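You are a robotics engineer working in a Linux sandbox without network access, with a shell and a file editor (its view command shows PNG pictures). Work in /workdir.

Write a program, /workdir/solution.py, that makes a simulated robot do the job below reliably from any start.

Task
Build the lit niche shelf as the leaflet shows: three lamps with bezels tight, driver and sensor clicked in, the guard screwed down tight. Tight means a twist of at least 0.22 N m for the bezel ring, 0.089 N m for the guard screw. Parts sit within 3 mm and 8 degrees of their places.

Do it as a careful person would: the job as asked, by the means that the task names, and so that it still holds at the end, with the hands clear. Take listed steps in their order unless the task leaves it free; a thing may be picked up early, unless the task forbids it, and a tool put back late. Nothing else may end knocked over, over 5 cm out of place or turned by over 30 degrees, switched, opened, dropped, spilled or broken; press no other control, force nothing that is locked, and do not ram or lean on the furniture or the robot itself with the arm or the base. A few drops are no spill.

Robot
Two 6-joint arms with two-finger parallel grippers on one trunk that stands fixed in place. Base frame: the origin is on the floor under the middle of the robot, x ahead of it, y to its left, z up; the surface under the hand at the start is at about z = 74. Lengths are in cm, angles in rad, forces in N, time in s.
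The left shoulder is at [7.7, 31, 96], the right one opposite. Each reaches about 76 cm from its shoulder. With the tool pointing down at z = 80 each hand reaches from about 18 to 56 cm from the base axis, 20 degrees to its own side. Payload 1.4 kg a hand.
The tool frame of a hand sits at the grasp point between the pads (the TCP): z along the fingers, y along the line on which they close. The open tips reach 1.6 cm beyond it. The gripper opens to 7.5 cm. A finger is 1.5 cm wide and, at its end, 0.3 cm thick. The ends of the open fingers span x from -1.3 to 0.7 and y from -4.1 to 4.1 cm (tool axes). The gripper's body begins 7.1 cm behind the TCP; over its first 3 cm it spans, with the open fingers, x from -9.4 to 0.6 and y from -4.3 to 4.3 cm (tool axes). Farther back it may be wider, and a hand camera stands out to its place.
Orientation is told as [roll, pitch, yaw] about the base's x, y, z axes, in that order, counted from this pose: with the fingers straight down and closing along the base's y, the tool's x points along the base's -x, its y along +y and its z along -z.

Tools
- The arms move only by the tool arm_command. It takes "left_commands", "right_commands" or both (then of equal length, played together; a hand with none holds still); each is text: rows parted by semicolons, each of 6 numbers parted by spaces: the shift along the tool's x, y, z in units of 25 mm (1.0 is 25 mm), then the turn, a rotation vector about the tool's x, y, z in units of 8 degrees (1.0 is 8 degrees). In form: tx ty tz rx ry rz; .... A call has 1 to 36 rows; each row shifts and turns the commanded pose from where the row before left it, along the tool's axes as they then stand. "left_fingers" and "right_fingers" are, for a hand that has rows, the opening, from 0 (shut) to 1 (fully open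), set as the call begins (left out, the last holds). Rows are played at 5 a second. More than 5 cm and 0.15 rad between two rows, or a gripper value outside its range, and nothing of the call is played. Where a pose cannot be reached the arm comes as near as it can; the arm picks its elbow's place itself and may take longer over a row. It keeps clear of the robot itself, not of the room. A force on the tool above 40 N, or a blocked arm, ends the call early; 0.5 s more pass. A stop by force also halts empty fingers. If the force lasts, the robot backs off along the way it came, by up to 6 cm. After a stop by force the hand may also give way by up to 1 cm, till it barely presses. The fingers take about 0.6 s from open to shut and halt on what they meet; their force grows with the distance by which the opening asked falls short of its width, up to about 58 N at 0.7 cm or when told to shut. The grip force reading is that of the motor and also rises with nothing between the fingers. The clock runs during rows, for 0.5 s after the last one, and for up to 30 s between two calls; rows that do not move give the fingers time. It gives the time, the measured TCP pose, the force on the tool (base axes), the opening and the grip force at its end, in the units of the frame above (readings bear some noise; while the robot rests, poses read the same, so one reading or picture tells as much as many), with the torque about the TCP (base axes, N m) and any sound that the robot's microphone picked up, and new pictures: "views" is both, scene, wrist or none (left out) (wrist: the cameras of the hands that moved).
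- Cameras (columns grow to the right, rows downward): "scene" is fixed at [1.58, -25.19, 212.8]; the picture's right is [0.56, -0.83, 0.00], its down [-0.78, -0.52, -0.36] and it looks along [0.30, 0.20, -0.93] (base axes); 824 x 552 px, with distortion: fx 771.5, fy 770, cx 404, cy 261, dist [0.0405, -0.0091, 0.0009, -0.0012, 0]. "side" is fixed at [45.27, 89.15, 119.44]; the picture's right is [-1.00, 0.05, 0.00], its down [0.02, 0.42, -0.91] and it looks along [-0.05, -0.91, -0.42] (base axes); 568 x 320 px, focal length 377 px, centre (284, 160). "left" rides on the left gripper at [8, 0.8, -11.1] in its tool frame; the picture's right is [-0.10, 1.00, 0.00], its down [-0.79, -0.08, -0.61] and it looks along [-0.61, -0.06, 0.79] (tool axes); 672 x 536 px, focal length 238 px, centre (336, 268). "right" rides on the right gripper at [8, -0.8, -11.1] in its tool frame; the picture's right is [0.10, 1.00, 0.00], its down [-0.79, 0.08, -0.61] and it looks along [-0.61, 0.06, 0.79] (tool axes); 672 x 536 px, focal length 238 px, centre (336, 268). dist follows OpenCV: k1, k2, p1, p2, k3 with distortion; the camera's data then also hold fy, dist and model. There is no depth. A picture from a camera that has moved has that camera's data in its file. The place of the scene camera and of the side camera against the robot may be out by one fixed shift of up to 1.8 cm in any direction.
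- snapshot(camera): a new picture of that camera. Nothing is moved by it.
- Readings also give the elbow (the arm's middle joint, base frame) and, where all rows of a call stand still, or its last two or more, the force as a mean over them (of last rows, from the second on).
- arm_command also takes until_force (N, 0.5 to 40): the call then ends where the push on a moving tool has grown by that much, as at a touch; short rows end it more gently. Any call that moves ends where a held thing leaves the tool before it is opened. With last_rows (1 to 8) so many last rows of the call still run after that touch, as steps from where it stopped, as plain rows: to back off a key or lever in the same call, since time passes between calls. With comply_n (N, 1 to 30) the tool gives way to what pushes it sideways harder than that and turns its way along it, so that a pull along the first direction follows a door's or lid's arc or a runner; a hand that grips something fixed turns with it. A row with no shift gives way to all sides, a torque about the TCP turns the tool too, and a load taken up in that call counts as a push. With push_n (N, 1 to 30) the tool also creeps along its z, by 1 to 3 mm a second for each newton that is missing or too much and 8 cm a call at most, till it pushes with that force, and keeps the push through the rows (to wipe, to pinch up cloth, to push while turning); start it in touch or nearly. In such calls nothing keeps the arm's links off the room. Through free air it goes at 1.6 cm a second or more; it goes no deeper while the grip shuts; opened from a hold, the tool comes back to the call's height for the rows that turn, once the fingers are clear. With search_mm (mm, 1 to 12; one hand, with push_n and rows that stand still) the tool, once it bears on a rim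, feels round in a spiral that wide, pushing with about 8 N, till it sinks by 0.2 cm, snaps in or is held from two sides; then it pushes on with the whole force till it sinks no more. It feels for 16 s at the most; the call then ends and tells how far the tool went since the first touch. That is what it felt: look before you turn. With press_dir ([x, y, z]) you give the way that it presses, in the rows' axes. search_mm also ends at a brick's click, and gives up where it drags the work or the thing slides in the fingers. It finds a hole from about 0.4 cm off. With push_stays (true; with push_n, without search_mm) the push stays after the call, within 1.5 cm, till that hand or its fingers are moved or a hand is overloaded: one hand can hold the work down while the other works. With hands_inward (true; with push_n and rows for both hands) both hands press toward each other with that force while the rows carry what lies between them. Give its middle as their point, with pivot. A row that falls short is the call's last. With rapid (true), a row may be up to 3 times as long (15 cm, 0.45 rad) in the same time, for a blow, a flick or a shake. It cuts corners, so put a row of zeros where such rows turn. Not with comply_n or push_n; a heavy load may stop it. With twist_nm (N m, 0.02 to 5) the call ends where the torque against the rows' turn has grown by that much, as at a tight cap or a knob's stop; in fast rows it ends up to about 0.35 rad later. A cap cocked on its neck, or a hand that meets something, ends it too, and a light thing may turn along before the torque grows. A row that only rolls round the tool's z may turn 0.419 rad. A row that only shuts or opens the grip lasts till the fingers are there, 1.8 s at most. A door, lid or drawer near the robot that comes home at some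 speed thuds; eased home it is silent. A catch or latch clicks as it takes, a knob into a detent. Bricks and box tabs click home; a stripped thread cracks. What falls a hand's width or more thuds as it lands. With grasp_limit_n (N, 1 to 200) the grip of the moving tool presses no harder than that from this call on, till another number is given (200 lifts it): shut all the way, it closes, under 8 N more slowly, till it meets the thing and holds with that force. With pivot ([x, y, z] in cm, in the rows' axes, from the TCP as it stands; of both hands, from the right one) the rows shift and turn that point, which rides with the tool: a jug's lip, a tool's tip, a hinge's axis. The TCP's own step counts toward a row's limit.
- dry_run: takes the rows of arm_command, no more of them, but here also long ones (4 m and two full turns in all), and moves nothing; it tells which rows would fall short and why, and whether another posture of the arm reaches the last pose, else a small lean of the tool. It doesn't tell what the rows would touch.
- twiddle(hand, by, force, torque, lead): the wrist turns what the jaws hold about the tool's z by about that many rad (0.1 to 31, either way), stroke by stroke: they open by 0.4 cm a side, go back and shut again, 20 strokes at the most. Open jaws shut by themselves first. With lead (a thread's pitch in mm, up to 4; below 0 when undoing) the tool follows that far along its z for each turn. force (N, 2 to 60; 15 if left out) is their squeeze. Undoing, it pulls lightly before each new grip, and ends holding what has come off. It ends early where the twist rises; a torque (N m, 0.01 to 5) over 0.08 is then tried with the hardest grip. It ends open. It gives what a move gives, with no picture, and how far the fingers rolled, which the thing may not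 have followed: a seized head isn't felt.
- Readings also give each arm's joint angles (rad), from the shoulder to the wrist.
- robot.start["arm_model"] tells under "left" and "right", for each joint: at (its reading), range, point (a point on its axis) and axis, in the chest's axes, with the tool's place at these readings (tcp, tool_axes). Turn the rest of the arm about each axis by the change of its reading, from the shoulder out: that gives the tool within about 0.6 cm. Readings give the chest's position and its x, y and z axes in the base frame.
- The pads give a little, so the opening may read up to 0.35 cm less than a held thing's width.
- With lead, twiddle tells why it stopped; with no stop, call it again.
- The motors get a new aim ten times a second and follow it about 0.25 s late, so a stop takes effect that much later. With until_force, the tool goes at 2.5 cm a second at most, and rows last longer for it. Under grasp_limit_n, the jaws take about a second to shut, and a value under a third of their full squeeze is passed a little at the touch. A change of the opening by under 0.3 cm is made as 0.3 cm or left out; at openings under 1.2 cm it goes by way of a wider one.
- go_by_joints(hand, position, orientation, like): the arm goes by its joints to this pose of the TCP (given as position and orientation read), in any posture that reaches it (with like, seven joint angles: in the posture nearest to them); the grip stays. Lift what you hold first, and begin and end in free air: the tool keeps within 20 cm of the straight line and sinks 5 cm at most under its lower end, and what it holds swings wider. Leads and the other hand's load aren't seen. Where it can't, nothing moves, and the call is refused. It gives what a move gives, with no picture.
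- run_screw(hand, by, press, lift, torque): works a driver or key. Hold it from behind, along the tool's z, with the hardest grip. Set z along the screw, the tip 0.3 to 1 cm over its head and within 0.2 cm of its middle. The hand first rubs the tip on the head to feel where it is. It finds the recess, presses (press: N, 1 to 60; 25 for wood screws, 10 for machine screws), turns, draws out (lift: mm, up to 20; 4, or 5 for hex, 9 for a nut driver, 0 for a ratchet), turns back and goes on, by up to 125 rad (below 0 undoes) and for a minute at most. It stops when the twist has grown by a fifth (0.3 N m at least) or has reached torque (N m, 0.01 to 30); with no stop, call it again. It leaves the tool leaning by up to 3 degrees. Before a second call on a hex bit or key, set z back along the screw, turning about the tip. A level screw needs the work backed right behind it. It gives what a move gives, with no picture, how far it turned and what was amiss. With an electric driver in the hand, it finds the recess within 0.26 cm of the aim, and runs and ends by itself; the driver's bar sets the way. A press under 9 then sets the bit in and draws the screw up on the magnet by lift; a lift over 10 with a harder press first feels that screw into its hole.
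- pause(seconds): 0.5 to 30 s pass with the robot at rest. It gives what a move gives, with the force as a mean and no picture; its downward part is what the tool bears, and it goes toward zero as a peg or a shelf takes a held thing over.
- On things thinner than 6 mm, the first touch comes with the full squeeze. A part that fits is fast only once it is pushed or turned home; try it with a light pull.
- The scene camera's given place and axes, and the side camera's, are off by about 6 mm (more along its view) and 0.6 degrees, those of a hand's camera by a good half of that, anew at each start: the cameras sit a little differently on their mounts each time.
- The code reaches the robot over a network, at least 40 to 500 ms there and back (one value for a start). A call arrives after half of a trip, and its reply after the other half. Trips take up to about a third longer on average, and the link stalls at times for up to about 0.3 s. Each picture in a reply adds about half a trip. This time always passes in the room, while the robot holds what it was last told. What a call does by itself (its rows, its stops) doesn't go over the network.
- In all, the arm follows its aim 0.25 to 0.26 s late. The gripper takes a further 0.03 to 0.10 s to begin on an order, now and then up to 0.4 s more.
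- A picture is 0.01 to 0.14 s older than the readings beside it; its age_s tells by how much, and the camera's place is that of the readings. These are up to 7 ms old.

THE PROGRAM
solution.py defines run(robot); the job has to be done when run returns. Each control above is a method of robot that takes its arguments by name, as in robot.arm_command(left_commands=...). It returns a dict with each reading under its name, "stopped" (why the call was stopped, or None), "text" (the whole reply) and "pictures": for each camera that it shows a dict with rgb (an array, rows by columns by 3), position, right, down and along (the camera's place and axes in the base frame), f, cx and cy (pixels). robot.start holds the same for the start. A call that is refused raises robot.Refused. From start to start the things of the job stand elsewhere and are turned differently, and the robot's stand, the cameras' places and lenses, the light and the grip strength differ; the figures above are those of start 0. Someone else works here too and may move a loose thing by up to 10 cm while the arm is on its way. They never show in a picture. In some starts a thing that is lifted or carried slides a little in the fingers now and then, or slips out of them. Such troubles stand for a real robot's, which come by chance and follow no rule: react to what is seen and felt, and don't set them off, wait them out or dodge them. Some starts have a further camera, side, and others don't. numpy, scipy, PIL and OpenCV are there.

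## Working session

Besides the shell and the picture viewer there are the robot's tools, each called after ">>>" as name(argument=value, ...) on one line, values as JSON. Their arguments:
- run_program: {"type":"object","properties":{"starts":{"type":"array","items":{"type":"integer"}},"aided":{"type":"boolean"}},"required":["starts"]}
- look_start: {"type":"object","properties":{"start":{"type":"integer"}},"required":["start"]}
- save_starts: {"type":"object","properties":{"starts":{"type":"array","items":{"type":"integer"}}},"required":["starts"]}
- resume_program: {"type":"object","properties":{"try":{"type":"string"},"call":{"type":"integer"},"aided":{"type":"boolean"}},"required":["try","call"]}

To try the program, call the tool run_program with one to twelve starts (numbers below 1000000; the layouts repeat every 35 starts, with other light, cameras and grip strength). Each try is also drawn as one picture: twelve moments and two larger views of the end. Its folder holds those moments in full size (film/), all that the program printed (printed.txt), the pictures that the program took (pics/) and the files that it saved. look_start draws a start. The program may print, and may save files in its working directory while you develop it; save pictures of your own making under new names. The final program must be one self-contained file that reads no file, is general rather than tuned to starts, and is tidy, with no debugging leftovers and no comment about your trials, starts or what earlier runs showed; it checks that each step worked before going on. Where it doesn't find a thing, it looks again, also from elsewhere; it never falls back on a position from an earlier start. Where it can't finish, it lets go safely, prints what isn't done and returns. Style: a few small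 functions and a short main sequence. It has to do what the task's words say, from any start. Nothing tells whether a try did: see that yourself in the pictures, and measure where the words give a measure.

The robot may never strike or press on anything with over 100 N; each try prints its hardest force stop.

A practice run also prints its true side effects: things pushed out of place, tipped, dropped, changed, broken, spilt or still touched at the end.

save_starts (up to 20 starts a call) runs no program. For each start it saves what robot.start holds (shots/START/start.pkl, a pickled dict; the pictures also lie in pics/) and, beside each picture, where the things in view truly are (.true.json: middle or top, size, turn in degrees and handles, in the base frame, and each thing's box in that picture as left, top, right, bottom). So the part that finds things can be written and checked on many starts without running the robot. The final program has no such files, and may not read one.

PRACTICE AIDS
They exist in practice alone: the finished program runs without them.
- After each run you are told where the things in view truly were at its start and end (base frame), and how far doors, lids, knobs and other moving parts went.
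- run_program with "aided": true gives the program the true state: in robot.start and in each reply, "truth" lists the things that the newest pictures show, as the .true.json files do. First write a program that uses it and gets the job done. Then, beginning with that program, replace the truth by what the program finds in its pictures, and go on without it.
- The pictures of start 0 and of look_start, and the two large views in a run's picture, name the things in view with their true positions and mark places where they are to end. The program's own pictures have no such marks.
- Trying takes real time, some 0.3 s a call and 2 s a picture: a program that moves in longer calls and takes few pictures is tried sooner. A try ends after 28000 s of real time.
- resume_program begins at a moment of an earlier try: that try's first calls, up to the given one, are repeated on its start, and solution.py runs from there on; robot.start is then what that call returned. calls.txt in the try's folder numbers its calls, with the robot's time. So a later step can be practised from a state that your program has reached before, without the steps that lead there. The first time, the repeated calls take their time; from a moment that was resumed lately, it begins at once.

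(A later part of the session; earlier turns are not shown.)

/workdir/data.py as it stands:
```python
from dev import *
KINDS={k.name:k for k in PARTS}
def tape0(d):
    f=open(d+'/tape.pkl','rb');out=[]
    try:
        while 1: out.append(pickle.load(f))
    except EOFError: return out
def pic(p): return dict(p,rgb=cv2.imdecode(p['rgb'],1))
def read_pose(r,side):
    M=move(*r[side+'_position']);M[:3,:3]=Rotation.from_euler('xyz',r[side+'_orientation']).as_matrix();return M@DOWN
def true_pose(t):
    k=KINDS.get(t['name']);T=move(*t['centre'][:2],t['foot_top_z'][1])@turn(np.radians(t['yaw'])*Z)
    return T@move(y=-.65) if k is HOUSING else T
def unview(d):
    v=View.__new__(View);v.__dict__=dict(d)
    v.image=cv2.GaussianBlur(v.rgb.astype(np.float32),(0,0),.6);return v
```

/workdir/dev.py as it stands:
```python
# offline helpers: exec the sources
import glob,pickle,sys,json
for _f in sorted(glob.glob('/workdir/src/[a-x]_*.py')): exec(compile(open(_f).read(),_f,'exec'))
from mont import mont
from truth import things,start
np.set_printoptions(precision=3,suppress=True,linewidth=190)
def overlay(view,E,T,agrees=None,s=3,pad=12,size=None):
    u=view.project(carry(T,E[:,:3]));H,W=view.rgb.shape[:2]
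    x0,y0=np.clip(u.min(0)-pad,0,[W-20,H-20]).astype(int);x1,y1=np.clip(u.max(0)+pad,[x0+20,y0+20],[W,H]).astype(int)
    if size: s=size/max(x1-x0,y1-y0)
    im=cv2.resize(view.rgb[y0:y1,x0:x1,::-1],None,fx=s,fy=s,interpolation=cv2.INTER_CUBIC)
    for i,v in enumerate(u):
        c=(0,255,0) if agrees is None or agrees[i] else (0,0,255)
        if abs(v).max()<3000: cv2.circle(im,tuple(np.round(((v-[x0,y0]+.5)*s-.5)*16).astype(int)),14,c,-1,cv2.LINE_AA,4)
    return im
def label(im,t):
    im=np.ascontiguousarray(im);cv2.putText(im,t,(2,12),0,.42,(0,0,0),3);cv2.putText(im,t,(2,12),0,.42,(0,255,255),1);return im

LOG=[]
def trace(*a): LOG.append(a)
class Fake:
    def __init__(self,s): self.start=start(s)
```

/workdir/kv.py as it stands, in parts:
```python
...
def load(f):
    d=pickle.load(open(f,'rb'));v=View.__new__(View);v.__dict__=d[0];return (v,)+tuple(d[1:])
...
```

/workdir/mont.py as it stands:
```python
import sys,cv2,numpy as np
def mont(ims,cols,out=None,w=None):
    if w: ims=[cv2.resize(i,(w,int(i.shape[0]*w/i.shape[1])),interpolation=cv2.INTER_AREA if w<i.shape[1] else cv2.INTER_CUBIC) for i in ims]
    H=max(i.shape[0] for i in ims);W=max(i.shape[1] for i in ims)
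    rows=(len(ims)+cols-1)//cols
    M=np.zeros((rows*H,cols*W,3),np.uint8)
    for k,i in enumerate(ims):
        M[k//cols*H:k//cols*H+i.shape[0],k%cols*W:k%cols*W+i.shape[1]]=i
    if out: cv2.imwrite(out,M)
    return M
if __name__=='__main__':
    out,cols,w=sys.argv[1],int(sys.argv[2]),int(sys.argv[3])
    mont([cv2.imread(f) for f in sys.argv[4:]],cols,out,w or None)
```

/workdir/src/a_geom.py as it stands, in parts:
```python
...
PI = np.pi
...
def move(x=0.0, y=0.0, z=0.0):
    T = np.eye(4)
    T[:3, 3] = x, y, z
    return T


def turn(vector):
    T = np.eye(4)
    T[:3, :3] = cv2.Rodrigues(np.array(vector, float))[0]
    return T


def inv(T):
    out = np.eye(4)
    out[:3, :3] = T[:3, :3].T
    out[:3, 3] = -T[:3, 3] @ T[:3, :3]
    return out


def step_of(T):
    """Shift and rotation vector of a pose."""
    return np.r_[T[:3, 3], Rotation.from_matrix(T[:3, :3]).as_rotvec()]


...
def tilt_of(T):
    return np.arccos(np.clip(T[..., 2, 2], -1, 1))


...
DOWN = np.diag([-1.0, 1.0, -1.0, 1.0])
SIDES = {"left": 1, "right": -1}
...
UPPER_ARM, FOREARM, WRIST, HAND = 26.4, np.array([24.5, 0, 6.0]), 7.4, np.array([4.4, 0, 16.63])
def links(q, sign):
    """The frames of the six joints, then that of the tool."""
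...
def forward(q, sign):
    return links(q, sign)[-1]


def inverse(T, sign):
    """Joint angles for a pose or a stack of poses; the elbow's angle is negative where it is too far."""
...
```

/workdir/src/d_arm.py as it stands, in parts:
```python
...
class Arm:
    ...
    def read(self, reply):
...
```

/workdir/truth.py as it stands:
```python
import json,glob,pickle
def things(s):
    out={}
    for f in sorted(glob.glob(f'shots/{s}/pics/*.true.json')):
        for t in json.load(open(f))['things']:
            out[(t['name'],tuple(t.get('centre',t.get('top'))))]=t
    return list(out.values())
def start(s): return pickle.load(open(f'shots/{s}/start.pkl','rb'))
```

```bash
cd /workdir && cat > t20.py <<'E'
from dev import *
from scipy.optimize import least_squares
K=pickle.load(open('kin.pkl','rb'))
np.set_printoptions(precision=1)
def sag(q):
    s,e,w,r=q[1:5]
    reach = UPPER_ARM * np.sin(s) - FOREARM[0] * np.sin(-s - e) - FOREARM[2] * np.cos(s + e)
    return np.array([0,0.00026*(reach-33),0,0.011*np.sin(s+e+w),0.0107*np.cos(r),0])
for key,rows in K.items():
    sg=SIDES[key[1]]
    def res(x,pr=1):
        out=[]
        for q,play,true in rows:
            R=move(*x[6:9])@forward(q+play+sag(q)+x[:6],sg)
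            out.append(np.r_[(true-R)[:3,3]/.1,R[:3,:3]@step_of(inv(R)@true)[3:]/.003])
        return np.r_[np.concatenate(out),x[:6]/.08,x[6:9]/3] if pr else np.array(out)
    x=least_squares(res,np.zeros(9)).x;r=res(x,0)
    st=start(key[0]);M=move(*st[key[1]+'_position']);M[:3,:3]=Rotation.from_euler('xyz',st[key[1]+'_orientation']).as_matrix();q0=inverse(M@DOWN,sg)
    e0=(move(*x[6:9])@forward(q0+sag(q0)+x[:6],sg)-forward(q0,sg))[:3,3]
    print(key,len(rows),np.degrees(x[:6]),'shift',x[6:9],'rms mm',np.sqrt((r[:,:3]**2).mean(0)),'deg',np.round(np.sqrt((r[:,3:]**2).mean(0))*.003*57,2).tolist(),'start err',e0*10)
E
python3 t20.py
```

```text
(11, 'left') 12 [-0.3  0.1 -0.4  0.4 -1.1  1.8] shift [0.  0.2 0. ] rms mm [0.8 0.6 0.7] deg [0.09, 0.16, 0.28] start err [ 0.9 -0.8  1.6]
(11, 'right') 12 [ 0.5 -0.3 -0.7 -1.3  2.1  2.9] shift [-1.   0.  -0.2] rms mm [1.  1.  1.3] deg [0.53, 0.31, 0.48] start err [-5.6 -5.4  2.4]
(13, 'left') 10 [ 0.5 -0.3  0.3 -0.6  2.  -0.4] shift [-0.1 -0.3 -0. ] rms mm [0.4 0.6 0.4] deg [0.42, 0.28, 0.12] start err [-2.   0.7  1.2]
(13, 'right') 12 [ 0.4 -0.7  0.4 -3.9  1.6 -2.8] shift [-1.5  0.5  0.1] rms mm [0.4 0.4 0.6] deg [0.21, 0.28, 0.09] start err [-3.2 10.8  0.1]
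(15, 'left') 10 [ 0.  -0.2  0.2  0.4 -0.1 -1. ] shift [ 0.2  0.  -0. ] rms mm [0.5 0.9 1.3] deg [0.38, 0.2, 0.14] start err [ 0.1 -0.4  0.2]
(15, 'right') 11 [ 0.4 -0.4 -1.1  4.2  0.2  0.9] shift [ 1.1 -0.3 -0.9] rms mm [2.8 1.5 3. ] deg [0.33, 0.63, 0.09] start err [-2.6 -5.2  0.2]
(2, 'left') 11 [ 0.7 -0.4  0.1  2.   2.  -4.1] shift [ 0.8 -0.4 -0.3] rms mm [0.6 1.1 1. ] deg [0.24, 0.31, 0.13] start err [-1.2 -3.5  1.1]
(2, 'right') 8 [ 0.2 -0.   0.6  2.8  0.7  1.2] shift [ 1.4 -0.1 -0.1] rms mm [0.5 0.9 1.1] deg [0.45, 0.25, 0.11] start err [ 0.9 -5.6 -0.9]
(20, 'left') 6 [ 0.9 -0.3  1.7  6.6 -0.6  2.8] shift [ 3.4  1.3 -0.2] rms mm [2.4 2.8 2.2] deg [0.2, 0.24, 0.11] start err [ 11.2 -15.6  -1. ]
(20, 'right') 9 [-0.2  0.1 -0.1 -0.6 -0.3  2.5] shift [-0.4 -0.2  0.1] rms mm [0.5 0.9 1. ] deg [0.27, 0.19, 0.12] start err [-1.   1.3  0.1]
(22, 'left') 12 [ 0.  -0.4 -0.2  0.3  0.2 -0.2] shift [-0.  -0.1 -0.3] rms mm [0.5 0.4 1. ] deg [0.35, 0.25, 0.16] start err [-0.7 -0.1  0.5]
(22, 'right') 11 [-0.1 -0.3 -0.8  2.6 -0.7 -1.6] shift [ 0.5 -0.1 -0.6] rms mm [0.9 1.  0.9] deg [0.11, 0.19, 0.24] start err [ 0.   3.6 -0.4]
(24, 'left') 11 [ 0.9 -0.  -0.1  0.2  2.4 -1.4] shift [ 0.1 -0.2  0.1] rms mm [0.3 0.5 0.6] deg [0.17, 0.15, 0.07] start err [0.5 1.1 1.9]
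(24, 'right') 11 [ 0.6 -0.1  0.2 -0.6  2.4  4.4] shift [-0.2  0.   0.1] rms mm [0.6 0.9 1.5] deg [0.21, 0.26, 0.17] start err [-2.5 -1.2  1.5]
(3, 'left') 11 [-0.6 -0.4  0.6  0.7 -1.8  2.9] shift [ 0.5  0.4 -0. ] rms mm [0.5 0.9 1. ] deg [0.32, 0.25, 0.14] start err [-0.3  2.7  0.6]
(3, 'right') 10 [-0.2 -0.1  0.  -3.4  0.4  2.2] shift [-1.5  0.   0.2] rms mm [0.5 1.  0.7] deg [0.41, 0.3, 0.18] start err [-1.3  7.   0.1]
(31, 'left') 9 [ 0.1 -0.1 -0.2 -0.8  1.  -0.3] shift [-0.5 -0.3  0. ] rms mm [0.4 0.6 0.3] deg [0.35, 0.24, 0.2] start err [-2.7  2.2  2. ]
(31, 'right') 12 [-0.2 -0.1 -0.1 -0.9 -0.6  1.2] shift [-0.5 -0.2 -0. ] rms mm [0.4 0.9 1.2] deg [0.33, 0.26, 0.3] start err [-1.4  1.3  0.4]
(5, 'left') 12 [ 0.2  0.  -2.   5.2  1.3  2.1] shift [ 0.9 -0.1 -1. ] rms mm [2.3 1.2 0.9] deg [0.23, 0.26, 0.1] start err [-3.2 -6.4  1.5]
(5, 'right') 10 [-0.7 -0.2  0.1  0.5 -1.9 -3.4] shift [ 0.2  0.1 -0.1] rms mm [0.3 0.8 0.5] deg [0.19, 0.23, 0.27] start err [-1.4 -1.3  1.6]
(7, 'left') 12 [-0.2 -1.9  0.1 -2.2  0.  -2.4] shift [-1.1 -0.3 -0.8] rms mm [2.4 0.6 4.1] deg [0.34, 0.85, 0.17] start err [-6.2  5.1 -1.1]
(7, 'right') 9 [ 0.5  0.3 -0.4  0.4  3.1 -0.2] shift [-0.1  0.4  0. ] rms mm [0.6 0.9 1.4] deg [0.47, 0.25, 0.23] start err [-3.9 -2.   2.5]
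(8, 'left') 10 [ 0.1  0.2 -0.  -0.   0.1  1.4] shift [0.  0.2 0.2] rms mm [0.5 0.7 0.7] deg [0.29, 0.21, 0.17] start err [0.7 1.2 1.8]
(8, 'right') 12 [ 0.   0.1 -1.   4.3  0.8  4.4] shift [ 1.1 -0.1 -0.5] rms mm [1.8 1.5 1.3] deg [0.24, 0.25, 0.17] start err [-0.9 -5.6  1.2]
```

```bash
cd /workdir && cat > t21.py <<'E'
from dev import *
from scipy.optimize import least_squares
import itertools
K=pickle.load(open('kin.pkl','rb'))
np.set_printoptions(precision=1)
def sag(q):
    s,e,w,r=q[1:5]
    reach = UPPER_ARM * np.sin(s) - FOREARM[0] * np.sin(-s - e) - FOREARM[2] * np.cos(s + e)
    return np.array([0,0.00026*(reach-33),0,0.011*np.sin(s+e+w),0.0107*np.cos(r),0])
def model(x,q,play,sg,terms):
    L=links(q+play+sag(q)+x[:6],sg);R=L[-1].copy();k=6
    for t in terms:
        v=x[k:k+3];k+=3
        if t=='base': R[:3,3]+=v
        if t=='plane': R[:3,3]+=L[0][:3,:3]@v
        if t=='wrist': R[:3,3]+=L[4][:3,:3]@v
        if t=='tool': R[:3,3]+=R[:3,:3]@v
        if t=='scale': R[:3,3]+=v*(R[:3,3]-[45,20*sg,82])/20
        if t=='brot': R=move(6,30*sg,96)@turn(v*.01)@move(-6,-30*sg,-96)@R
        if t=='prot': R[:3,3]+=np.cross(v*.03,R[:3,3]-[45,20*sg,82])
    return R
names=['base','plane','wrist','tool','scale','brot','prot']
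big=[(15,'right'),(20,'left'),(5,'left'),(7,'left'),(8,'right'),(13,'right'),(2,'right'),(3,'right')]
for terms in [(n,) for n in names]+list(itertools.combinations(names,2)):
    tot=[]
    for key in big:
        rows=K[key];sg=SIDES[key[1]]
        def res(x,pr=1):
            out=[]
            for q,play,true in rows:
                R=model(x,q,play,sg,terms)
                out.append(np.r_[(true-R)[:3,3]/.1,R[:3,:3]@step_of(inv(R)@true)[3:]/.004])
            return np.r_[np.concatenate(out),x[:6]/.08,x[6:]/3] if pr else np.array(out)
        x=least_squares(res,np.zeros(6+3*len(terms))).x;r=res(x,0);tot.append(np.sqrt((r[:,:3]**2).mean()))
    print(terms,np.array(tot),round(np.mean(tot),2))
E
python3 t21.py
```

```text
('base',) [2.5 2.4 1.6 2.7 1.5 0.4 0.9 0.7] 1.6
('plane',) [2.8 3.7 2.5 3.7 2.4 2.3 2.4 2.3] 2.74
('wrist',) [2.8 3.7 2.4 4.  2.4 2.4 2.4 2.3] 2.8
('tool',) [3.  6.3 2.2 4.1 2.8 2.5 2.8 3. ] 3.34
('scale',) [2.2 3.6 2.  3.2 2.3 2.7 2.6 3.3] 2.74
('brot',) [2.9 5.8 2.5 4.3 2.7 2.9 2.5 3.5] 3.39
('prot',) [3.  6.3 2.9 4.  3.  2.6 2.8 3.2] 3.49
('base', 'plane') [2.4 1.3 1.3 2.7 1.2 0.4 0.7 0.4] 1.29
('base', 'wrist') [2.2 1.3 1.2 2.3 1.  0.4 0.7 0.4] 1.17
('base', 'tool') [2.2 2.1 1.1 2.3 1.  0.4 0.8 0.6] 1.3
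('base', 'scale') [2.  1.3 0.9 2.3 1.1 0.4 0.5 0.4] 1.11
('base', 'brot') [2.  1.6 1.5 2.6 1.3 0.4 0.4 0.3] 1.26
('base', 'prot') [2.  1.1 1.5 2.3 1.2 0.4 0.5 0.5] 1.18
('plane', 'wrist') [2.3 3.7 2.4 2.8 2.3 2.3 2.4 2.3] 2.56
('plane', 'tool') [2.5 3.6 2.1 3.3 2.3 2.3 2.4 2.3] 2.58
('plane', 'scale') [2.1 2.  1.  2.6 1.3 1.2 0.8 0.8] 1.47
('plane', 'brot') [2.4 3.4 2.1 3.5 2.2 2.2 1.6 2.4] 2.47
('plane', 'prot') [2.4 3.2 2.4 2.8 2.3 2.1 2.2 2.1] 2.43
('wrist', 'tool') [2.8 3.6 2.2 4.  2.3 2.3 2.4 2.3] 2.74
('wrist', 'scale') [2.2 2.1 1.4 2.9 1.3 1.3 0.8 0.8] 1.58
('wrist', 'brot') [2.6 3.5 2.  3.9 2.2 2.2 1.6 2.4] 2.55
('wrist', 'prot') [2.4 3.2 2.4 3.1 2.3 2.1 2.2 2.3] 2.5
('tool', 'scale') [2.2 3.4 1.4 3.  1.9 2.2 2.3 2.4] 2.34
('tool', 'brot') [2.7 5.5 1.8 4.  2.4 2.4 2.3 2.9] 3.01
('tool', 'prot') [2.6 6.  2.2 3.5 2.7 2.3 2.7 2.5] 3.06
('scale', 'brot') [2.  3.2 1.9 2.8 2.  2.7 2.3 3.2] 2.52
('scale', 'prot') [1.8 3.1 1.9 1.7 2.  2.4 2.4 3.1] 2.3
('brot', 'prot') [2.7 5.5 2.5 3.8 2.6 2.6 2.3 3.2] 3.14
```

```bash
cd /workdir && cat > t22.py <<'E'
exec(open('t21.py').read().split("names=")[0])
terms=('base',)
for key in [(15,'right'),(20,'left'),(5,'left'),(7,'left'),(8,'right')]:
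        rows=K[key];sg=SIDES[key[1]]
        def res(x,pr=1):
            out=[]
            for q,play,true in rows:
                R=model(x,q,play,sg,terms)
                out.append(np.r_[(true-R)[:3,3]/.1,R[:3,:3]@step_of(inv(R)@true)[3:]/.004])
            return np.r_[np.concatenate(out),x[:6]/.08,x[6:]/3] if pr else np.array(out)
        x=least_squares(res,np.zeros(6+3*len(terms)),loss='cauchy').x;r=res(x,0);print(key,np.degrees(x[:6]),x[6:])
        for (q,play,true),rr in zip(rows,r): print('  ',np.round(q,2).tolist(),true[:3,3],'tilt %.0f'%np.degrees(PI-tilt_of(true)),rr[:3],rr[3:]*.23)
E
python3 t22.py
```

```text
(15, 'right') [-0.   0.4 -2.5  5.   0.2  0.4] [ 0.7 -0.  -0.9]
   [0.5, 1.2, 0.47, 1.27, 1.57, 0.0] [51.2 -5.8 84.3] tilt 8 [-1.4 -0.3 -2.9] [-0.5  0.1 -0.1]
   [0.52, 1.19, 0.46, 1.28, 1.44, -0.68] [52.  -5.1 84.8] tilt 12 [-0.2 -1.7 -2.1] [-0.3 -0.2 -0.2]
   [0.5, 1.18, 0.5, 1.26, 1.68, 0.68] [51.7 -4.7 84.3] tilt 11 [ 0.2 -1.1 -2.6] [-0.  -0.1  0.1]
   [-0.29, 0.65, 1.54, 0.89, 1.56, -0.0] [ 42.8 -40.4  83.4] tilt 1 [0.4 3.4 0.2] [ 0.2 -0.4  0. ]
   [-0.14, 0.82, 1.38, 0.88, 1.56, -0.0] [ 47.2 -35.4  80.3] tilt 1 [-0.   2.8  1.7] [-0.  -0.4  0.1]
   [-0.13, 0.63, 1.71, 0.74, 1.56, -0.0] [ 42.  -34.6  80.3] tilt 1 [-1.1  1.4  0.7] [ 0.3 -0.  -0.1]
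   [0.05, 1.02, 0.91, 1.15, 1.56, -0.0] [ 53.2 -27.8  83.3] tilt 3 [10.2  0.2  7.9] [ 0.4 -2.2 -0. ]
   [0.1, 0.67, 1.48, 0.94, 1.56, -0.0] [ 44.6 -26.1  84. ] tilt 1 [ 0.1 -0.3 -0.4] [ 0.2  0.  -0.1]
   [0.24, 1.09, 0.73, 1.15, 1.56, -0.0] [ 54.6 -18.4  83.4] tilt 6 [2.  0.3 0.2] [-0.1  0.2  0. ]
   [0.26, 1.0, 0.92, 1.17, 1.56, -0.0] [ 50.3 -18.2  83.4] tilt 0 [2.5 1.5 1.5] [ 0.  -0.3  0.2]
   [0.53, 1.24, 0.47, 1.14, 1.56, -0.0] [52.5 -2.9 82.1] tilt 13 [-0.4 -0.8 -0.7] [-0.3 -0.3 -0. ]
(20, 'left') [-0.5  1.2 -2.   8.7 -0.6  1.4] [ 2.4  0.7 -0.7]
   [0.47, 1.04, 0.77, 1.25, 1.57, 0.0] [48.  10.9 84.7] tilt 3 [-1.8  0.5 -0.2] [-0.  -0.1 -0.1]
   [0.55, 0.95, 0.93, 1.12, 1.58, -0.67] [48.9  9.8 84.5] tilt 1 [ 1.8  0.7 -0.4] [-0.1  0.1  0.1]
   [0.44, 0.94, 0.96, 1.11, 1.58, 0.63] [48.4  9.4 84.5] tilt 1 [ 0.1 -0.5 -0.1] [ 0.2  0.5 -0.1]
   [0.13, 0.91, 1.04, 1.04, 1.58, 0.01] [52.  24.8 83.7] tilt 0 [-0.4 -4.   2.2] [-0.  -0.1 -0. ]
   [-0.06, 0.39, 1.94, 0.68, 1.59, 0.0] [38.4 31.9 83.4] tilt 1 [ 0.1 -7.1  0. ] [-0.   0.1 -0. ]
   [-0.35, 0.49, 1.79, 0.75, 1.59, 0.0] [39.2 41.1 83.6] tilt 2 [ 5.8 -9.2  4.6] [ 0.4 -0.3  0.3]
(5, 'left') [ 0.2 -0.4 -2.   5.6  1.2  2.2] [ 1.1 -0.1 -1.3]
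   [0.57, 1.2, 0.51, 0.92, 1.57, -0.0] [56.  -1.3 84.3] tilt 26 [-0.2  0.8 -0.6] [ 0.2 -0.2 -0.1]
   [0.55, 1.18, 0.51, 1.06, 1.27, -0.7] [53.4 -0.8 84.3] tilt 24 [-0.6  1.5 -2.4] [ 0.3 -0.2  0.2]
   [0.61, 1.17, 0.54, 1.04, 1.83, 0.65] [53.9 -0.5 84.5] tilt 24 [ 1.3  1.4 -1.1] [ 0.2 -0.   0.2]
   [0.21, 1.25, 0.52, 0.89, 1.55, -0.03] [63.4 17.9 81.2] tilt 24 [-3.1  0.3 -0.2] [ 0.2 -0.2  0.1]
   [0.23, 0.62, 1.59, 0.88, 1.55, -0.03] [42.5 21.6 83.4] tilt 0 [-0.1  0.9  1.1] [-0.2 -0.1 -0. ]
   [0.16, 1.02, 0.87, 1.16, 1.54, -0.03] [52.7 22.4 83.5] tilt 2 [2.1 0.2 0.4] [-0.3 -0.4 -0.1]
   [0.02, 1.31, 0.5, 0.71, 1.54, -0.03] [68.3 28.4 80. ] tilt 32 [-6.  -0.2 -1.1] [-0.1 -0.1  0. ]
   [-0.03, 0.57, 1.67, 0.83, 1.55, -0.03] [42.2 30.4 83.3] tilt 0 [-2.5 -1.4  0.1] [ 0.5  0.3 -0. ]
   [-0.04, 0.99, 0.93, 1.16, 1.55, -0.03] [52.3 31.2 83.6] tilt 1 [ 2.7 -0.5 -0.1] [-0.  -0.1 -0.1]
   [-0.03, 1.22, 0.54, 1.13, 1.55, -0.03] [59.1 31.5 81.7] tilt 12 [-0.5 -0.4  0.4] [-0.1 -0.8  0. ]
   [-0.28, 0.6, 1.62, 0.86, 1.55, -0.03] [41.7 39.6 83.5] tilt 0 [ 0.5 -0.9  1.3] [-0.1  0.   0. ]
   [-0.27, 1.13, 0.63, 1.15, 1.55, -0.03] [56.  43.3 83.7] tilt 10 [ 2.  -1.   0.3] [-0.2 -0.3  0.1]
(7, 'left') [-0.  -0.1  0.2 -3.6  0.  -2.2] [-1.3 -0.2  0.4]
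   [0.45, 0.97, 0.9, 1.26, 1.57, -0.0] [46.3 10.2 85.3] tilt 4 [-0.8  0.3 -0.4] [ 0.1 -0.1  0.3]
   [0.46, 0.87, 1.12, 1.22, 1.57, -0.6] [44.6 13.  84.6] tilt 0 [ 0.2  0.7 -0.4] [ 0.  -0.1  0.4]
   [0.35, 0.87, 1.12, 1.22, 1.57, 0.68] [44.4 12.3 84.6] tilt 1 [-0.2 -0.3 -0.1] [0.4 0.1 0.2]
   [0.1, 0.79, 1.3, 1.11, 1.57, 0.03] [45.1 26.  83.9] tilt 0 [0.3 0.9 0.5] [0.1 0.3 0.1]
   [-0.01, 0.46, 1.86, 0.88, 1.57, 0.03] [35.9 30.1 83.5] tilt 0 [ 0.4 -0.1  0.2] [-0.1  0.  -0.2]
   [-0.07, 1.28, 0.47, 0.99, 1.57, 0.03] [64.4 34.2 83.4] tilt 29 [ 6.6  0.1 15.7] [ 0.6 -3.  -0. ]
   [-0.29, 0.5, 1.83, 0.9, 1.57, 0.03] [35.1 38.9 83.2] tilt 1 [3.1 0.7 1.2] [-0.  -0.6 -0.2]
   [-0.21, 1.15, 0.66, 1.23, 1.57, 0.03] [53.8 40.5 82.6] tilt 9 [-3.8 -0.3 -0.1] [ 0.1 -0.1  0. ]
   [-0.24, 0.89, 1.16, 1.16, 1.57, 0.02] [45.7 39.9 83. ] tilt 0 [-1.3 -0.7  0.1] [-0.  -0.3 -0.1]
   [-0.55, 0.63, 1.63, 0.94, 1.57, 0.03] [35.1 48.5 82.6] tilt 0 [ 0.1 -0.8  0. ] [-0.1  0.1  0. ]
   [-0.44, 1.02, 0.93, 1.23, 1.57, 0.03] [45.4 49.4 82.4] tilt 1 [-2.3 -0.6 -0.4] [-0.3 -0.6 -0. ]
   [-0.37, 1.24, 0.51, 1.11, 1.57, 0.03] [56.8 50.4 83. ] tilt 21 [0.5 0.3 8.5] [ 0.6 -1.1  0. ]
(8, 'right') [ 0.3 -0.2  0.2  3.5  0.7  4.6] [ 1.4 -0.3 -0.3]
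   [0.64, 1.11, 0.64, 1.27, 1.57, 0.0] [45.5 -1.7 84.7] tilt 3 [-1.8 -0.6 -2.3] [-0.4 -0.   0. ]
   [0.68, 1.06, 0.74, 1.21, 1.5, -0.71] [45.9 -1.1 84.4] tilt 5 [ 0.1 -1.2 -1.9] [-0.5  0.1  0.2]
   [0.61, 1.04, 0.76, 1.2, 1.61, 0.61] [45.7 -0.6 84.6] tilt 6 [-0.5 -0.5 -2.2] [-0.4 -0.2  0.1]
   [-0.48, 0.46, 1.89, 0.73, 1.56, -0.06] [ 35.  -44.2  82.7] tilt 0 [1.  2.3 1.9] [-0.4 -0.2 -0.1]
   [-0.24, 0.66, 1.67, 0.75, 1.55, -0.06] [ 42.2 -38.4  80.1] tilt 0 [0.3 2.4 1. ] [-0.  -0.1  0.1]
   [-0.25, 0.34, 2.04, 0.7, 1.56, -0.06] [ 34.  -36.9  83. ] tilt 0 [-0.3  0.5  0.1] [ 0.1  0.2 -0.3]
   [-0.08, 0.98, 0.98, 1.11, 1.55, -0.06] [ 51.9 -33.7  82.7] tilt 1 [-0.1  0.1  0.4] [ 0.2 -0.4 -0.2]
   [-0.03, 0.4, 1.95, 0.74, 1.56, -0.06] [ 36.7 -31.   83.3] tilt 0 [0.1 0.8 0.1] [ 0. -0.  0.]
   [0.01, 0.66, 1.52, 0.9, 1.55, -0.06] [ 44.8 -29.6  83.6] tilt 1 [ 0.1 -0.1  0.1] [ 0.2 -0.4 -0.2]
   [0.11, 0.66, 1.5, 0.92, 1.55, -0.06] [ 44.6 -25.7  84.1] tilt 1 [ 0.1 -0.3 -0.3] [ 0.1 -0.4 -0.1]
   [0.28, 1.24, 0.47, 1.09, 1.55, -0.06] [ 58.8 -15.2  82.1] tilt 15 [-7.3 -0.7 -2.2] [-0.2  0.1  0.3]
   [0.63, 1.13, 0.7, 1.11, 1.55, -0.06] [47.7 -0.5 82. ] tilt 8 [0.2 0.7 0.3] [-0.1 -0.6  0.1]
```

```bash
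cd /workdir && cat > t23.py <<'E'
from data import *
np.set_printoptions(precision=3)
for s in (20,13,5):
    T=tape0(glob.glob(f'runs/030_start{s}')[0])
    for n,(name,a,r) in enumerate(T):
        side='left' if s!=13 else 'right'
        if name=='start' or (name=='arm_command' and side+'_commands' in a and n<22):
            j=np.array(r[side+'_joint angles'])[[0,1,3,4,5,6]];M=read_pose(r,side);q=inverse(M,SIDES[side])
            print(s,n,j,'q-j',q-j,'read-FK',(M-forward(j,SIDES[side]))[:3,3],np.degrees(step_of(inv(forward(j,SIDES[side]))@M)[3:]),r[side+'_elbow'],r['stopped'])
E
python3 t23.py
```

```text
20 0 [-0.703  0.066  1.723  1.344  1.58  -0.709] q-j [-0.001  0.002 -0.002  0.    -0.     0.   ] read-FK [ 0.018  0.041 -0.016] [ 0.033  0.031 -0.055] [8.91, 32.41, 122.3] None
20 4 [0.466 1.038 0.768 1.253 1.569 0.002] q-j [-0.001  0.    -0.     0.    -0.     0.   ] read-FK [ 0.007  0.035 -0.014] [-0.002  0.034 -0.057] [28.09, 18.91, 109.41] None
20 6 [ 0.546  0.949  0.93   1.124  1.578 -0.67 ] q-j [ 0.     0.     0.002 -0.001 -0.    -0.001] read-FK [-0.031  0.001 -0.077] [0.068 0.051 0.102] [26.1, 17.8, 111.39] None
20 8 [0.438 0.935 0.958 1.108 1.585 0.628] q-j [ 0.     0.     0.001 -0.001 -0.     0.001] read-FK [ 0.001 -0.018 -0.023] [ 0.022 -0.005 -0.036] [27.11, 20.12, 111.68] None
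20 10 [-0.86   0.143  1.941  0.929  1.587 -0.086] q-j [-0.    -0.     0.    -0.002 -0.002 -0.001] read-FK [0.04  0.023 0.007] [ 0.074 -0.131  0.014] [9.81, 34.38, 122.09] None
13 0 [0.73  0.222 1.485 1.45  1.569 0.731] q-j [-0.    -0.001 -0.     0.     0.001 -0.001] read-FK [-0.001 -0.02   0.022] [ 0.004 -0.039 -0.061] [11.79, -24.81, 121.79] None
13 12 [0.752 1.115 0.62  1.302 1.571 0.002] q-j [ 0.001 -0.001  0.003 -0.001 -0.    -0.   ] read-FK [-0.034  0.002 -0.017] [-0.006  0.034 -0.058] [24.8, -12.4, 107.6] None
13 14 [ 0.749  1.077  0.733  1.321  1.478 -0.634] q-j [-0.001  0.    -0.001  0.001 -0.002 -0.   ] read-FK [0.008 0.006 0.029] [-0.081 -0.089  0.012] [24.5, -12.8, 108.51] None
13 16 [0.682 1.084 0.707 1.339 1.599 0.695] q-j [-0.    -0.002  0.006 -0.004  0.    -0.001] read-FK [ 0.002 -0.014 -0.033] [-0.015 -0.06  -0.055] [25.7, -14.01, 108.41] None
13 18 [-0.913  0.152  1.963  1.1    1.541 -0.044] q-j [0.002 0.    0.    0.001 0.002 0.002] read-FK [-0.002  0.023 -0.003] [0.114 0.056 0.007] [9.73, -34.69, 122.08] None
13 21 [-0.284  0.77   1.539  0.904  1.539  0.035] q-j [-0.    -0.    -0.001  0.001  0.     0.   ] read-FK [-0.01  -0.015  0.018] [0.012 0.028 0.054] [25.49, -35.69, 115.01] None
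5 0 [-0.524  0.094  1.792  1.255  1.58  -0.524] q-j [ 0.    -0.001  0.     0.001 -0.001 -0.002] read-FK [-0.011 -0.025  0.009] [ 0.072 -0.006  0.116] [9.9, 32.21, 122.31] None
5 4 [ 0.572  1.194  0.513  0.913  1.573 -0.002] q-j [-0.     0.003 -0.005  0.003  0.001  0.   ] read-FK [-0.001  0.019 -0.045] [-0.046  0.091 -0.015] [28.31, 15.62, 105.7] None
5 6 [ 0.546  1.185  0.508  1.059  1.267 -0.702] q-j [ 0.    -0.001  0.001  0.001  0.    -0.   ] read-FK [-0.027  0.014  0.014] [0.027 0.047 0.004] [28.6, 16.29, 105.91] None
5 8 [0.611 1.171 0.532 1.045 1.829 0.646] q-j [-0.    -0.004  0.01  -0.004  0.001  0.   ] read-FK [-0.033  0.057 -0.068] [-0.093  0.043 -0.   ] [27.58, 14.91, 106.32] None
5 10 [-0.876  0.141  1.946  1.002  1.55  -0.106] q-j [-0.001 -0.    -0.    -0.001  0.001 -0.   ] read-FK [-0.003  0.05   0.009] [-0.064 -0.086 -0.006] [9.7, 34.39, 122.09] None
```

```bash
cd /workdir && cat > t24.py <<'E'
exec(open('t21.py').read().split("names=")[0])
def model2(x,q,play,sg):
    p=inverse(move(*x[6:9])@forward(q,sg),sg)
    return forward(p+x[:6]+play+sag(p),sg),p
for key,rows in K.items():
    sg=SIDES[key[1]]
    def res(x,pr=1):
        out=[]
        for q,play,true in rows:
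            R=model2(x,q,play,sg)[0]
            out.append(np.r_[(true-R)[:3,3]/.1,R[:3,:3]@step_of(inv(R)@true)[3:]/.004])
        return np.r_[np.concatenate(out),x[:6]/.1,x[6:]/4] if pr else np.array(out)
    x=least_squares(res,np.zeros(9),loss='soft_l1').x;r=res(x,0)
    print(key,np.degrees(x[:6]),x[6:],'med mm',np.median(abs(r[:,:3]),0),'min elbow %.2f %.2f'%(min(q[2] for q,_,_ in rows),min(inverse(t,sg)[2] for q,_,t in rows)))
    if key==(20,'left'):
      for (q,play,true),rr in zip(rows,r): print('  ',np.round(q,2).tolist(),np.round(inverse(true,sg),2).tolist(),true[:3,3],rr[:3],rr[3:]*.23)
E
python3 t24.py; cat runs/032_start20/out.txt | tail -30; cat x12.py
```

```text
(11, 'left') [-0.3  0.  -0.3  0.4 -1.1  1.7] [0.  0.2 0. ] med mm [0.4 0.2 0.4] min elbow 0.44 0.41
(11, 'right') [ 0.5 -0.4 -0.3 -1.6  2.2  3.1] [-1.   0.  -0.1] med mm [0.2 1.  1.3] min elbow 0.48 0.68
(13, 'left') [ 0.5 -0.3  0.3 -0.5  2.  -0.5] [-0.1 -0.3  0. ] med mm [0.3 0.4 0.3] min elbow 0.83 0.85
(13, 'right') [ 0.5 -0.7  0.7 -4.1  1.7 -2.7] [-1.5  0.5  0.2] med mm [0.3 0.3 0.1] min elbow 0.62 0.76
(15, 'left') [ 0.  -0.3  0.2  0.4 -0.1 -1. ] [ 0.2  0.1 -0.1] med mm [0.3 0.7 0.8] min elbow 0.45 0.41
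(15, 'right') [-0.3  1.9 -3.2  4.   0.1  0.1] [0.3 0.1 0. ] med mm [0.7 1.3 1.3] min elbow 0.46 -1.01
(2, 'left') [ 0.6 -0.3 -0.1  2.4  2.  -4.1] [ 0.8 -0.4 -0.3] med mm [0.3 1.1 0.4] min elbow 0.66 0.53
(2, 'right') [0.2 0.  0.4 2.9 0.7 1.2] [ 1.3 -0.1 -0.2] med mm [0.4 0.6 0.8] min elbow 0.69 0.51
(20, 'left') [-1.8  2.8 -3.9  9.  -0.6  0.1] [ 1.8 -0.6 -0.1] med mm [0.5 3.1 1. ] min elbow 0.77 0.40
   [0.47, 1.04, 0.77, 1.25, 1.57, 0.0] [0.42, 1.25, 0.4, 1.55, 1.56, -0.01] [48.  10.9 84.7] [0.2 2.5 0.3] [ 0.1 -0.2 -0.1]
   [0.55, 0.95, 0.93, 1.12, 1.58, -0.67] [0.5, 1.12, 0.66, 1.38, 1.56, -0.69] [48.9  9.8 84.5] [ 0.3  4.6 -0.7] [-0.   0.1  0. ]
   [0.44, 0.94, 0.96, 1.11, 1.58, 0.63] [0.4, 1.12, 0.66, 1.38, 1.57, 0.62] [48.4  9.4 84.5] [-0.7  2.7 -0.7] [ 0.2  0.4 -0.1]
   [0.13, 0.91, 1.04, 1.04, 1.58, 0.01] [0.11, 1.08, 0.75, 1.3, 1.57, 0.02] [52.  24.8 83.7] [ 1.4 -2.6  1.5] [-0.1 -0.2 -0.1]
   [-0.06, 0.39, 1.94, 0.68, 1.59, 0.0] [-0.06, 0.5, 1.79, 0.86, 1.57, 0.03] [38.4 31.9 83.4] [-0.4 -3.6 -3.7] [-0.1  0.1 -0. ]
   [-0.35, 0.49, 1.79, 0.75, 1.59, 0.0] [-0.32, 0.61, 1.62, 0.95, 1.59, 0.06] [39.2 41.1 83.6] [ 8.8 -7.7  1.3] [ 0.3 -0.4  0.2]
(20, 'right') [-0.1  0.1  0.1 -0.8 -0.3  2.6] [-0.3 -0.3  0.1] med mm [0.1 0.6 0.9] min elbow 0.41 0.54
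(22, 'left') [ 0.  -0.4 -0.2  0.2  0.2 -0.1] [-0.  -0.  -0.3] med mm [0.4 0.3 0.4] min elbow 0.45 0.47
(22, 'right') [-0.4  0.9 -1.6  2.1 -0.8 -1.8] [ 0.1  0.1 -0. ] med mm [0.4 1.  0.6] min elbow 0.39 0.29
(24, 'left') [ 0.9 -0.  -0.2  0.3  2.4 -1.5] [ 0.1 -0.2  0.1] med mm [0.1 0.3 0.4] min elbow 0.41 0.39
(24, 'right') [ 0.6 -0.3  0.3 -0.5  2.4  4.5] [-0.2  0.   0.1] med mm [0.4 0.5 0.9] min elbow 0.41 0.51
(3, 'left') [-0.7 -0.2  0.2  0.9 -1.8  2.8] [ 0.4  0.3 -0.1] med mm [0.2 1.1 0.6] min elbow 0.46 0.41
(3, 'right') [-0.1 -0.1  0.3 -3.6  0.3  2.3] [-1.4 -0.1  0.3] med mm [0.4 0.9 0.6] min elbow 0.63 0.80
(31, 'left') [ 0.1 -0.1 -0.1 -0.9  0.9 -0.3] [-0.5 -0.2  0.1] med mm [0.2 0.5 0.2] min elbow 0.44 0.56
(31, 'right') [-0.2 -0.2  0.  -0.8 -0.6  1.3] [-0.4 -0.2 -0.1] med mm [0.2 0.3 0.7] min elbow 0.44 0.58
(5, 'left') [ 0.1  1.6 -2.7  4.1  1.2  2. ] [ 0.4 -0.1  0. ] med mm [2.2 1.9 1.1] min elbow 0.50 -1.01
(5, 'right') [-0.8 -0.1 -0.1  0.6 -1.9 -3.4] [ 0.1  0.1 -0. ] med mm [0.1 0.5 0.4] min elbow 0.42 0.33
(7, 'left') [-0.1 -0.5  0.2 -3.2  0.1 -2.3] [-1.3 -0.2  0.1] med mm [0.8 0.5 0.9] min elbow 0.47 0.79
(7, 'right') [ 0.7  0.1  0.1 -0.   3.1  0.1] [0.  0.3 0.1] med mm [0.2 0.5 1.1] min elbow 0.46 0.28
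(8, 'left') [ 0.1  0.2 -0.1 -0.   0.1  1.4] [0.  0.2 0.2] med mm [0.4 0.5 0.7] min elbow 0.48 0.48
(8, 'right') [-0.5  1.9 -3.   4.4  0.7  3.9] [ 0.3  0.1 -0. ] med mm [1.7 2.2 0.6] min elbow 0.47 -1.01
  17     zero aim [1.13 0.57 0.7 ] lag [ 16. -77.   5.] err [-12. -18.] [-27.2, -1.1, -6.5]
  18    ! 108.5 left ['stops so far: 1, the hardest at 40 N', 'stopped in row 2 (left hand): the force on the tool passed its limit at 40 N (the readings are from after the stop); the commanded pose is now the measured one']
  18 STOP aim [1.16 0.64 0.72] lag [0. 0. 0.] err [0. 0.] [-1.5, 0.2, -1.4]
  19 jump aim [0.7 1.2 1.1] lag [-16.  14. -20.] err [-2. -3.] [8.6, 1.0, 1.4]
  20    ! 112.8 left ['stops so far: 1, the hardest at 40 N']
  20 move aim [0.85 0.9  1.1 ] lag [-1. 11. -7.] err [1. 2.] [7.6, -0.4, 1.9]
  21     pause aim [0.85 0.9  1.1 ] lag [ -3.  14. -10.] err [1. 2.] [2.5, -0.5, 0.1]
  22     pause aim [0.85 0.9  1.1 ] lag [-3. 14. -9.] err [1. 2.] [1.2, 0.6, 0.5]
  23    ! 116.4 left ['stops so far: 1, the hardest at 40 N']
  23     zero aim [0.85 0.9  1.1 ] lag [-3. 14. -9.] err [1. 2.] [1.3, 0.0, 0.0]
  24    ! 118.0 left ['stops so far: 1, the hardest at 40 N']
  24 move aim [0.93 0.75 1.1 ] lag [ 6. -8.  8.] err [1. 1.] [-7.6, -0.4, -2.2]
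  25     pause aim [0.93 0.75 1.1 ] lag [  8. -10.   9.] err [1. 1.] [-2.8, -0.3, -0.3]
  26     pause aim [0.93 0.75 1.1 ] lag [ 7. -8.  9.] err [1. 1.] [-3.2, -0.7, 0.3]
  27    ! 121.6 left ['stops so far: 1, the hardest at 40 N']
  27     zero aim [0.93 0.75 1.1 ] lag [ 7. -8.  9.] err [1. 1.] [-2.5, -0.2, -0.4]
  28    ! 122.9 left ['stops so far: 1, the hardest at 40 N']
  28 move aim [0.99 0.65 1.1 ] lag [ 8. -9.  9.] err [1. 2.] [-11.0, -0.2, -2.3]
  29     pause aim [0.99 0.65 1.1 ] lag [  8. -14.   6.] err [-1. -0.] [-7.2, -0.1, -1.2]
  30     pause aim [0.99 0.65 1.1 ] lag [  6. -12.   5.] err [-1.  0.] [-7.6, -0.7, -1.5]
  31    ! 126.4 left ['stops so far: 1, the hardest at 40 N']
  31     zero aim [0.99 0.65 1.1 ] lag [  6. -11.   4.] err [-1.  0.] [-7.0, -0.6, -2.8]
  32    ! 127.7 left ['stops so far: 1, the hardest at 40 N']
  32 move aim [1.03 0.57 1.1 ] lag [ 11. -48.  11.] err [-6. -8.] [-25.8, -2.1, -9.4]
  33     pause aim [1.03 0.57 1.1 ] lag [ 11. -73.  10.] err [-11. -16.] [-25.3, -0.1, -8.5]
  34     pause aim [1.03 0.57 1.1 ] lag [ 11. -73.  10.] err [-11. -16.] [-25.4, -1.2, -9.1]
  35    ! 131.2 left ['stops so far: 1, the hardest at 40 N']
  35     zero aim [1.03 0.57 1.1 ] lag [ 12. -74.  10.] err [-11. -16.] [-24.3, -1.3, -9.0]
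  36    ! 132.2 left ['stops so far: 2, the hardest at 40 N', 'stopped in row 2 (left hand): the force on the tool passed its limit at 40 N (the readings are from after the stop); the commanded pose is now the measured one']
  36 STOP aim [1.03 0.65 1.09] lag [0. 0. 0.] err [0. 0.] [7.5, -0.1, 1.8]
def run(robot):
    arm=Arm(robot,'left') if 'left_position' in robot.start else None
    if arm is None:
        robot.start=robot.pause(seconds=.5);arm=Arm(robot,'left')
    arm.jump=None
    def show(t):
        C=forward(arm.aim,1);T=forward(arm.q,1);say(t,'aim',arm.aim[1:4].round(2),'lag',((arm.aim-arm.q)*1000).round()[1:4],'err',((T-C)[[0,2],3]*10).round(),arm.reply['left_contact_force'])
    def go(goal,step):
        n=int(norm((forward(goal,1)-forward(arm.aim,1))[:3,3])/step)+1;arm.send(np.linspace(arm.aim,goal,n+1)[1:])
    def jump(goal):
        G=forward(goal,1);a=Rotation.from_matrix((G@DOWN)[:3,:3]).as_euler('xyz');arm.read(robot.go_by_joints(hand='left',position=G[:3,3].tolist(),orientation=a.tolist()));arm.aim=goal
    for q4 in (.7,1.1):
      jump(np.array([-.05,.7,1.2,q4,PI/2,0]));show('jump')
      try:
        for e in (.9,.75,.65,.57,.5,.44,.38,.33):
            go(np.array([-.05,1.2-.55*(e-.45)-.25*(q4-.7),e,q4,PI/2,0]),.6);show('move')
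            for k in range(2): arm.read(robot.pause(seconds=.6));show('    pause')
            arm.send([],rest=2);show('    zero')
      except Trouble: show('STOP')
```

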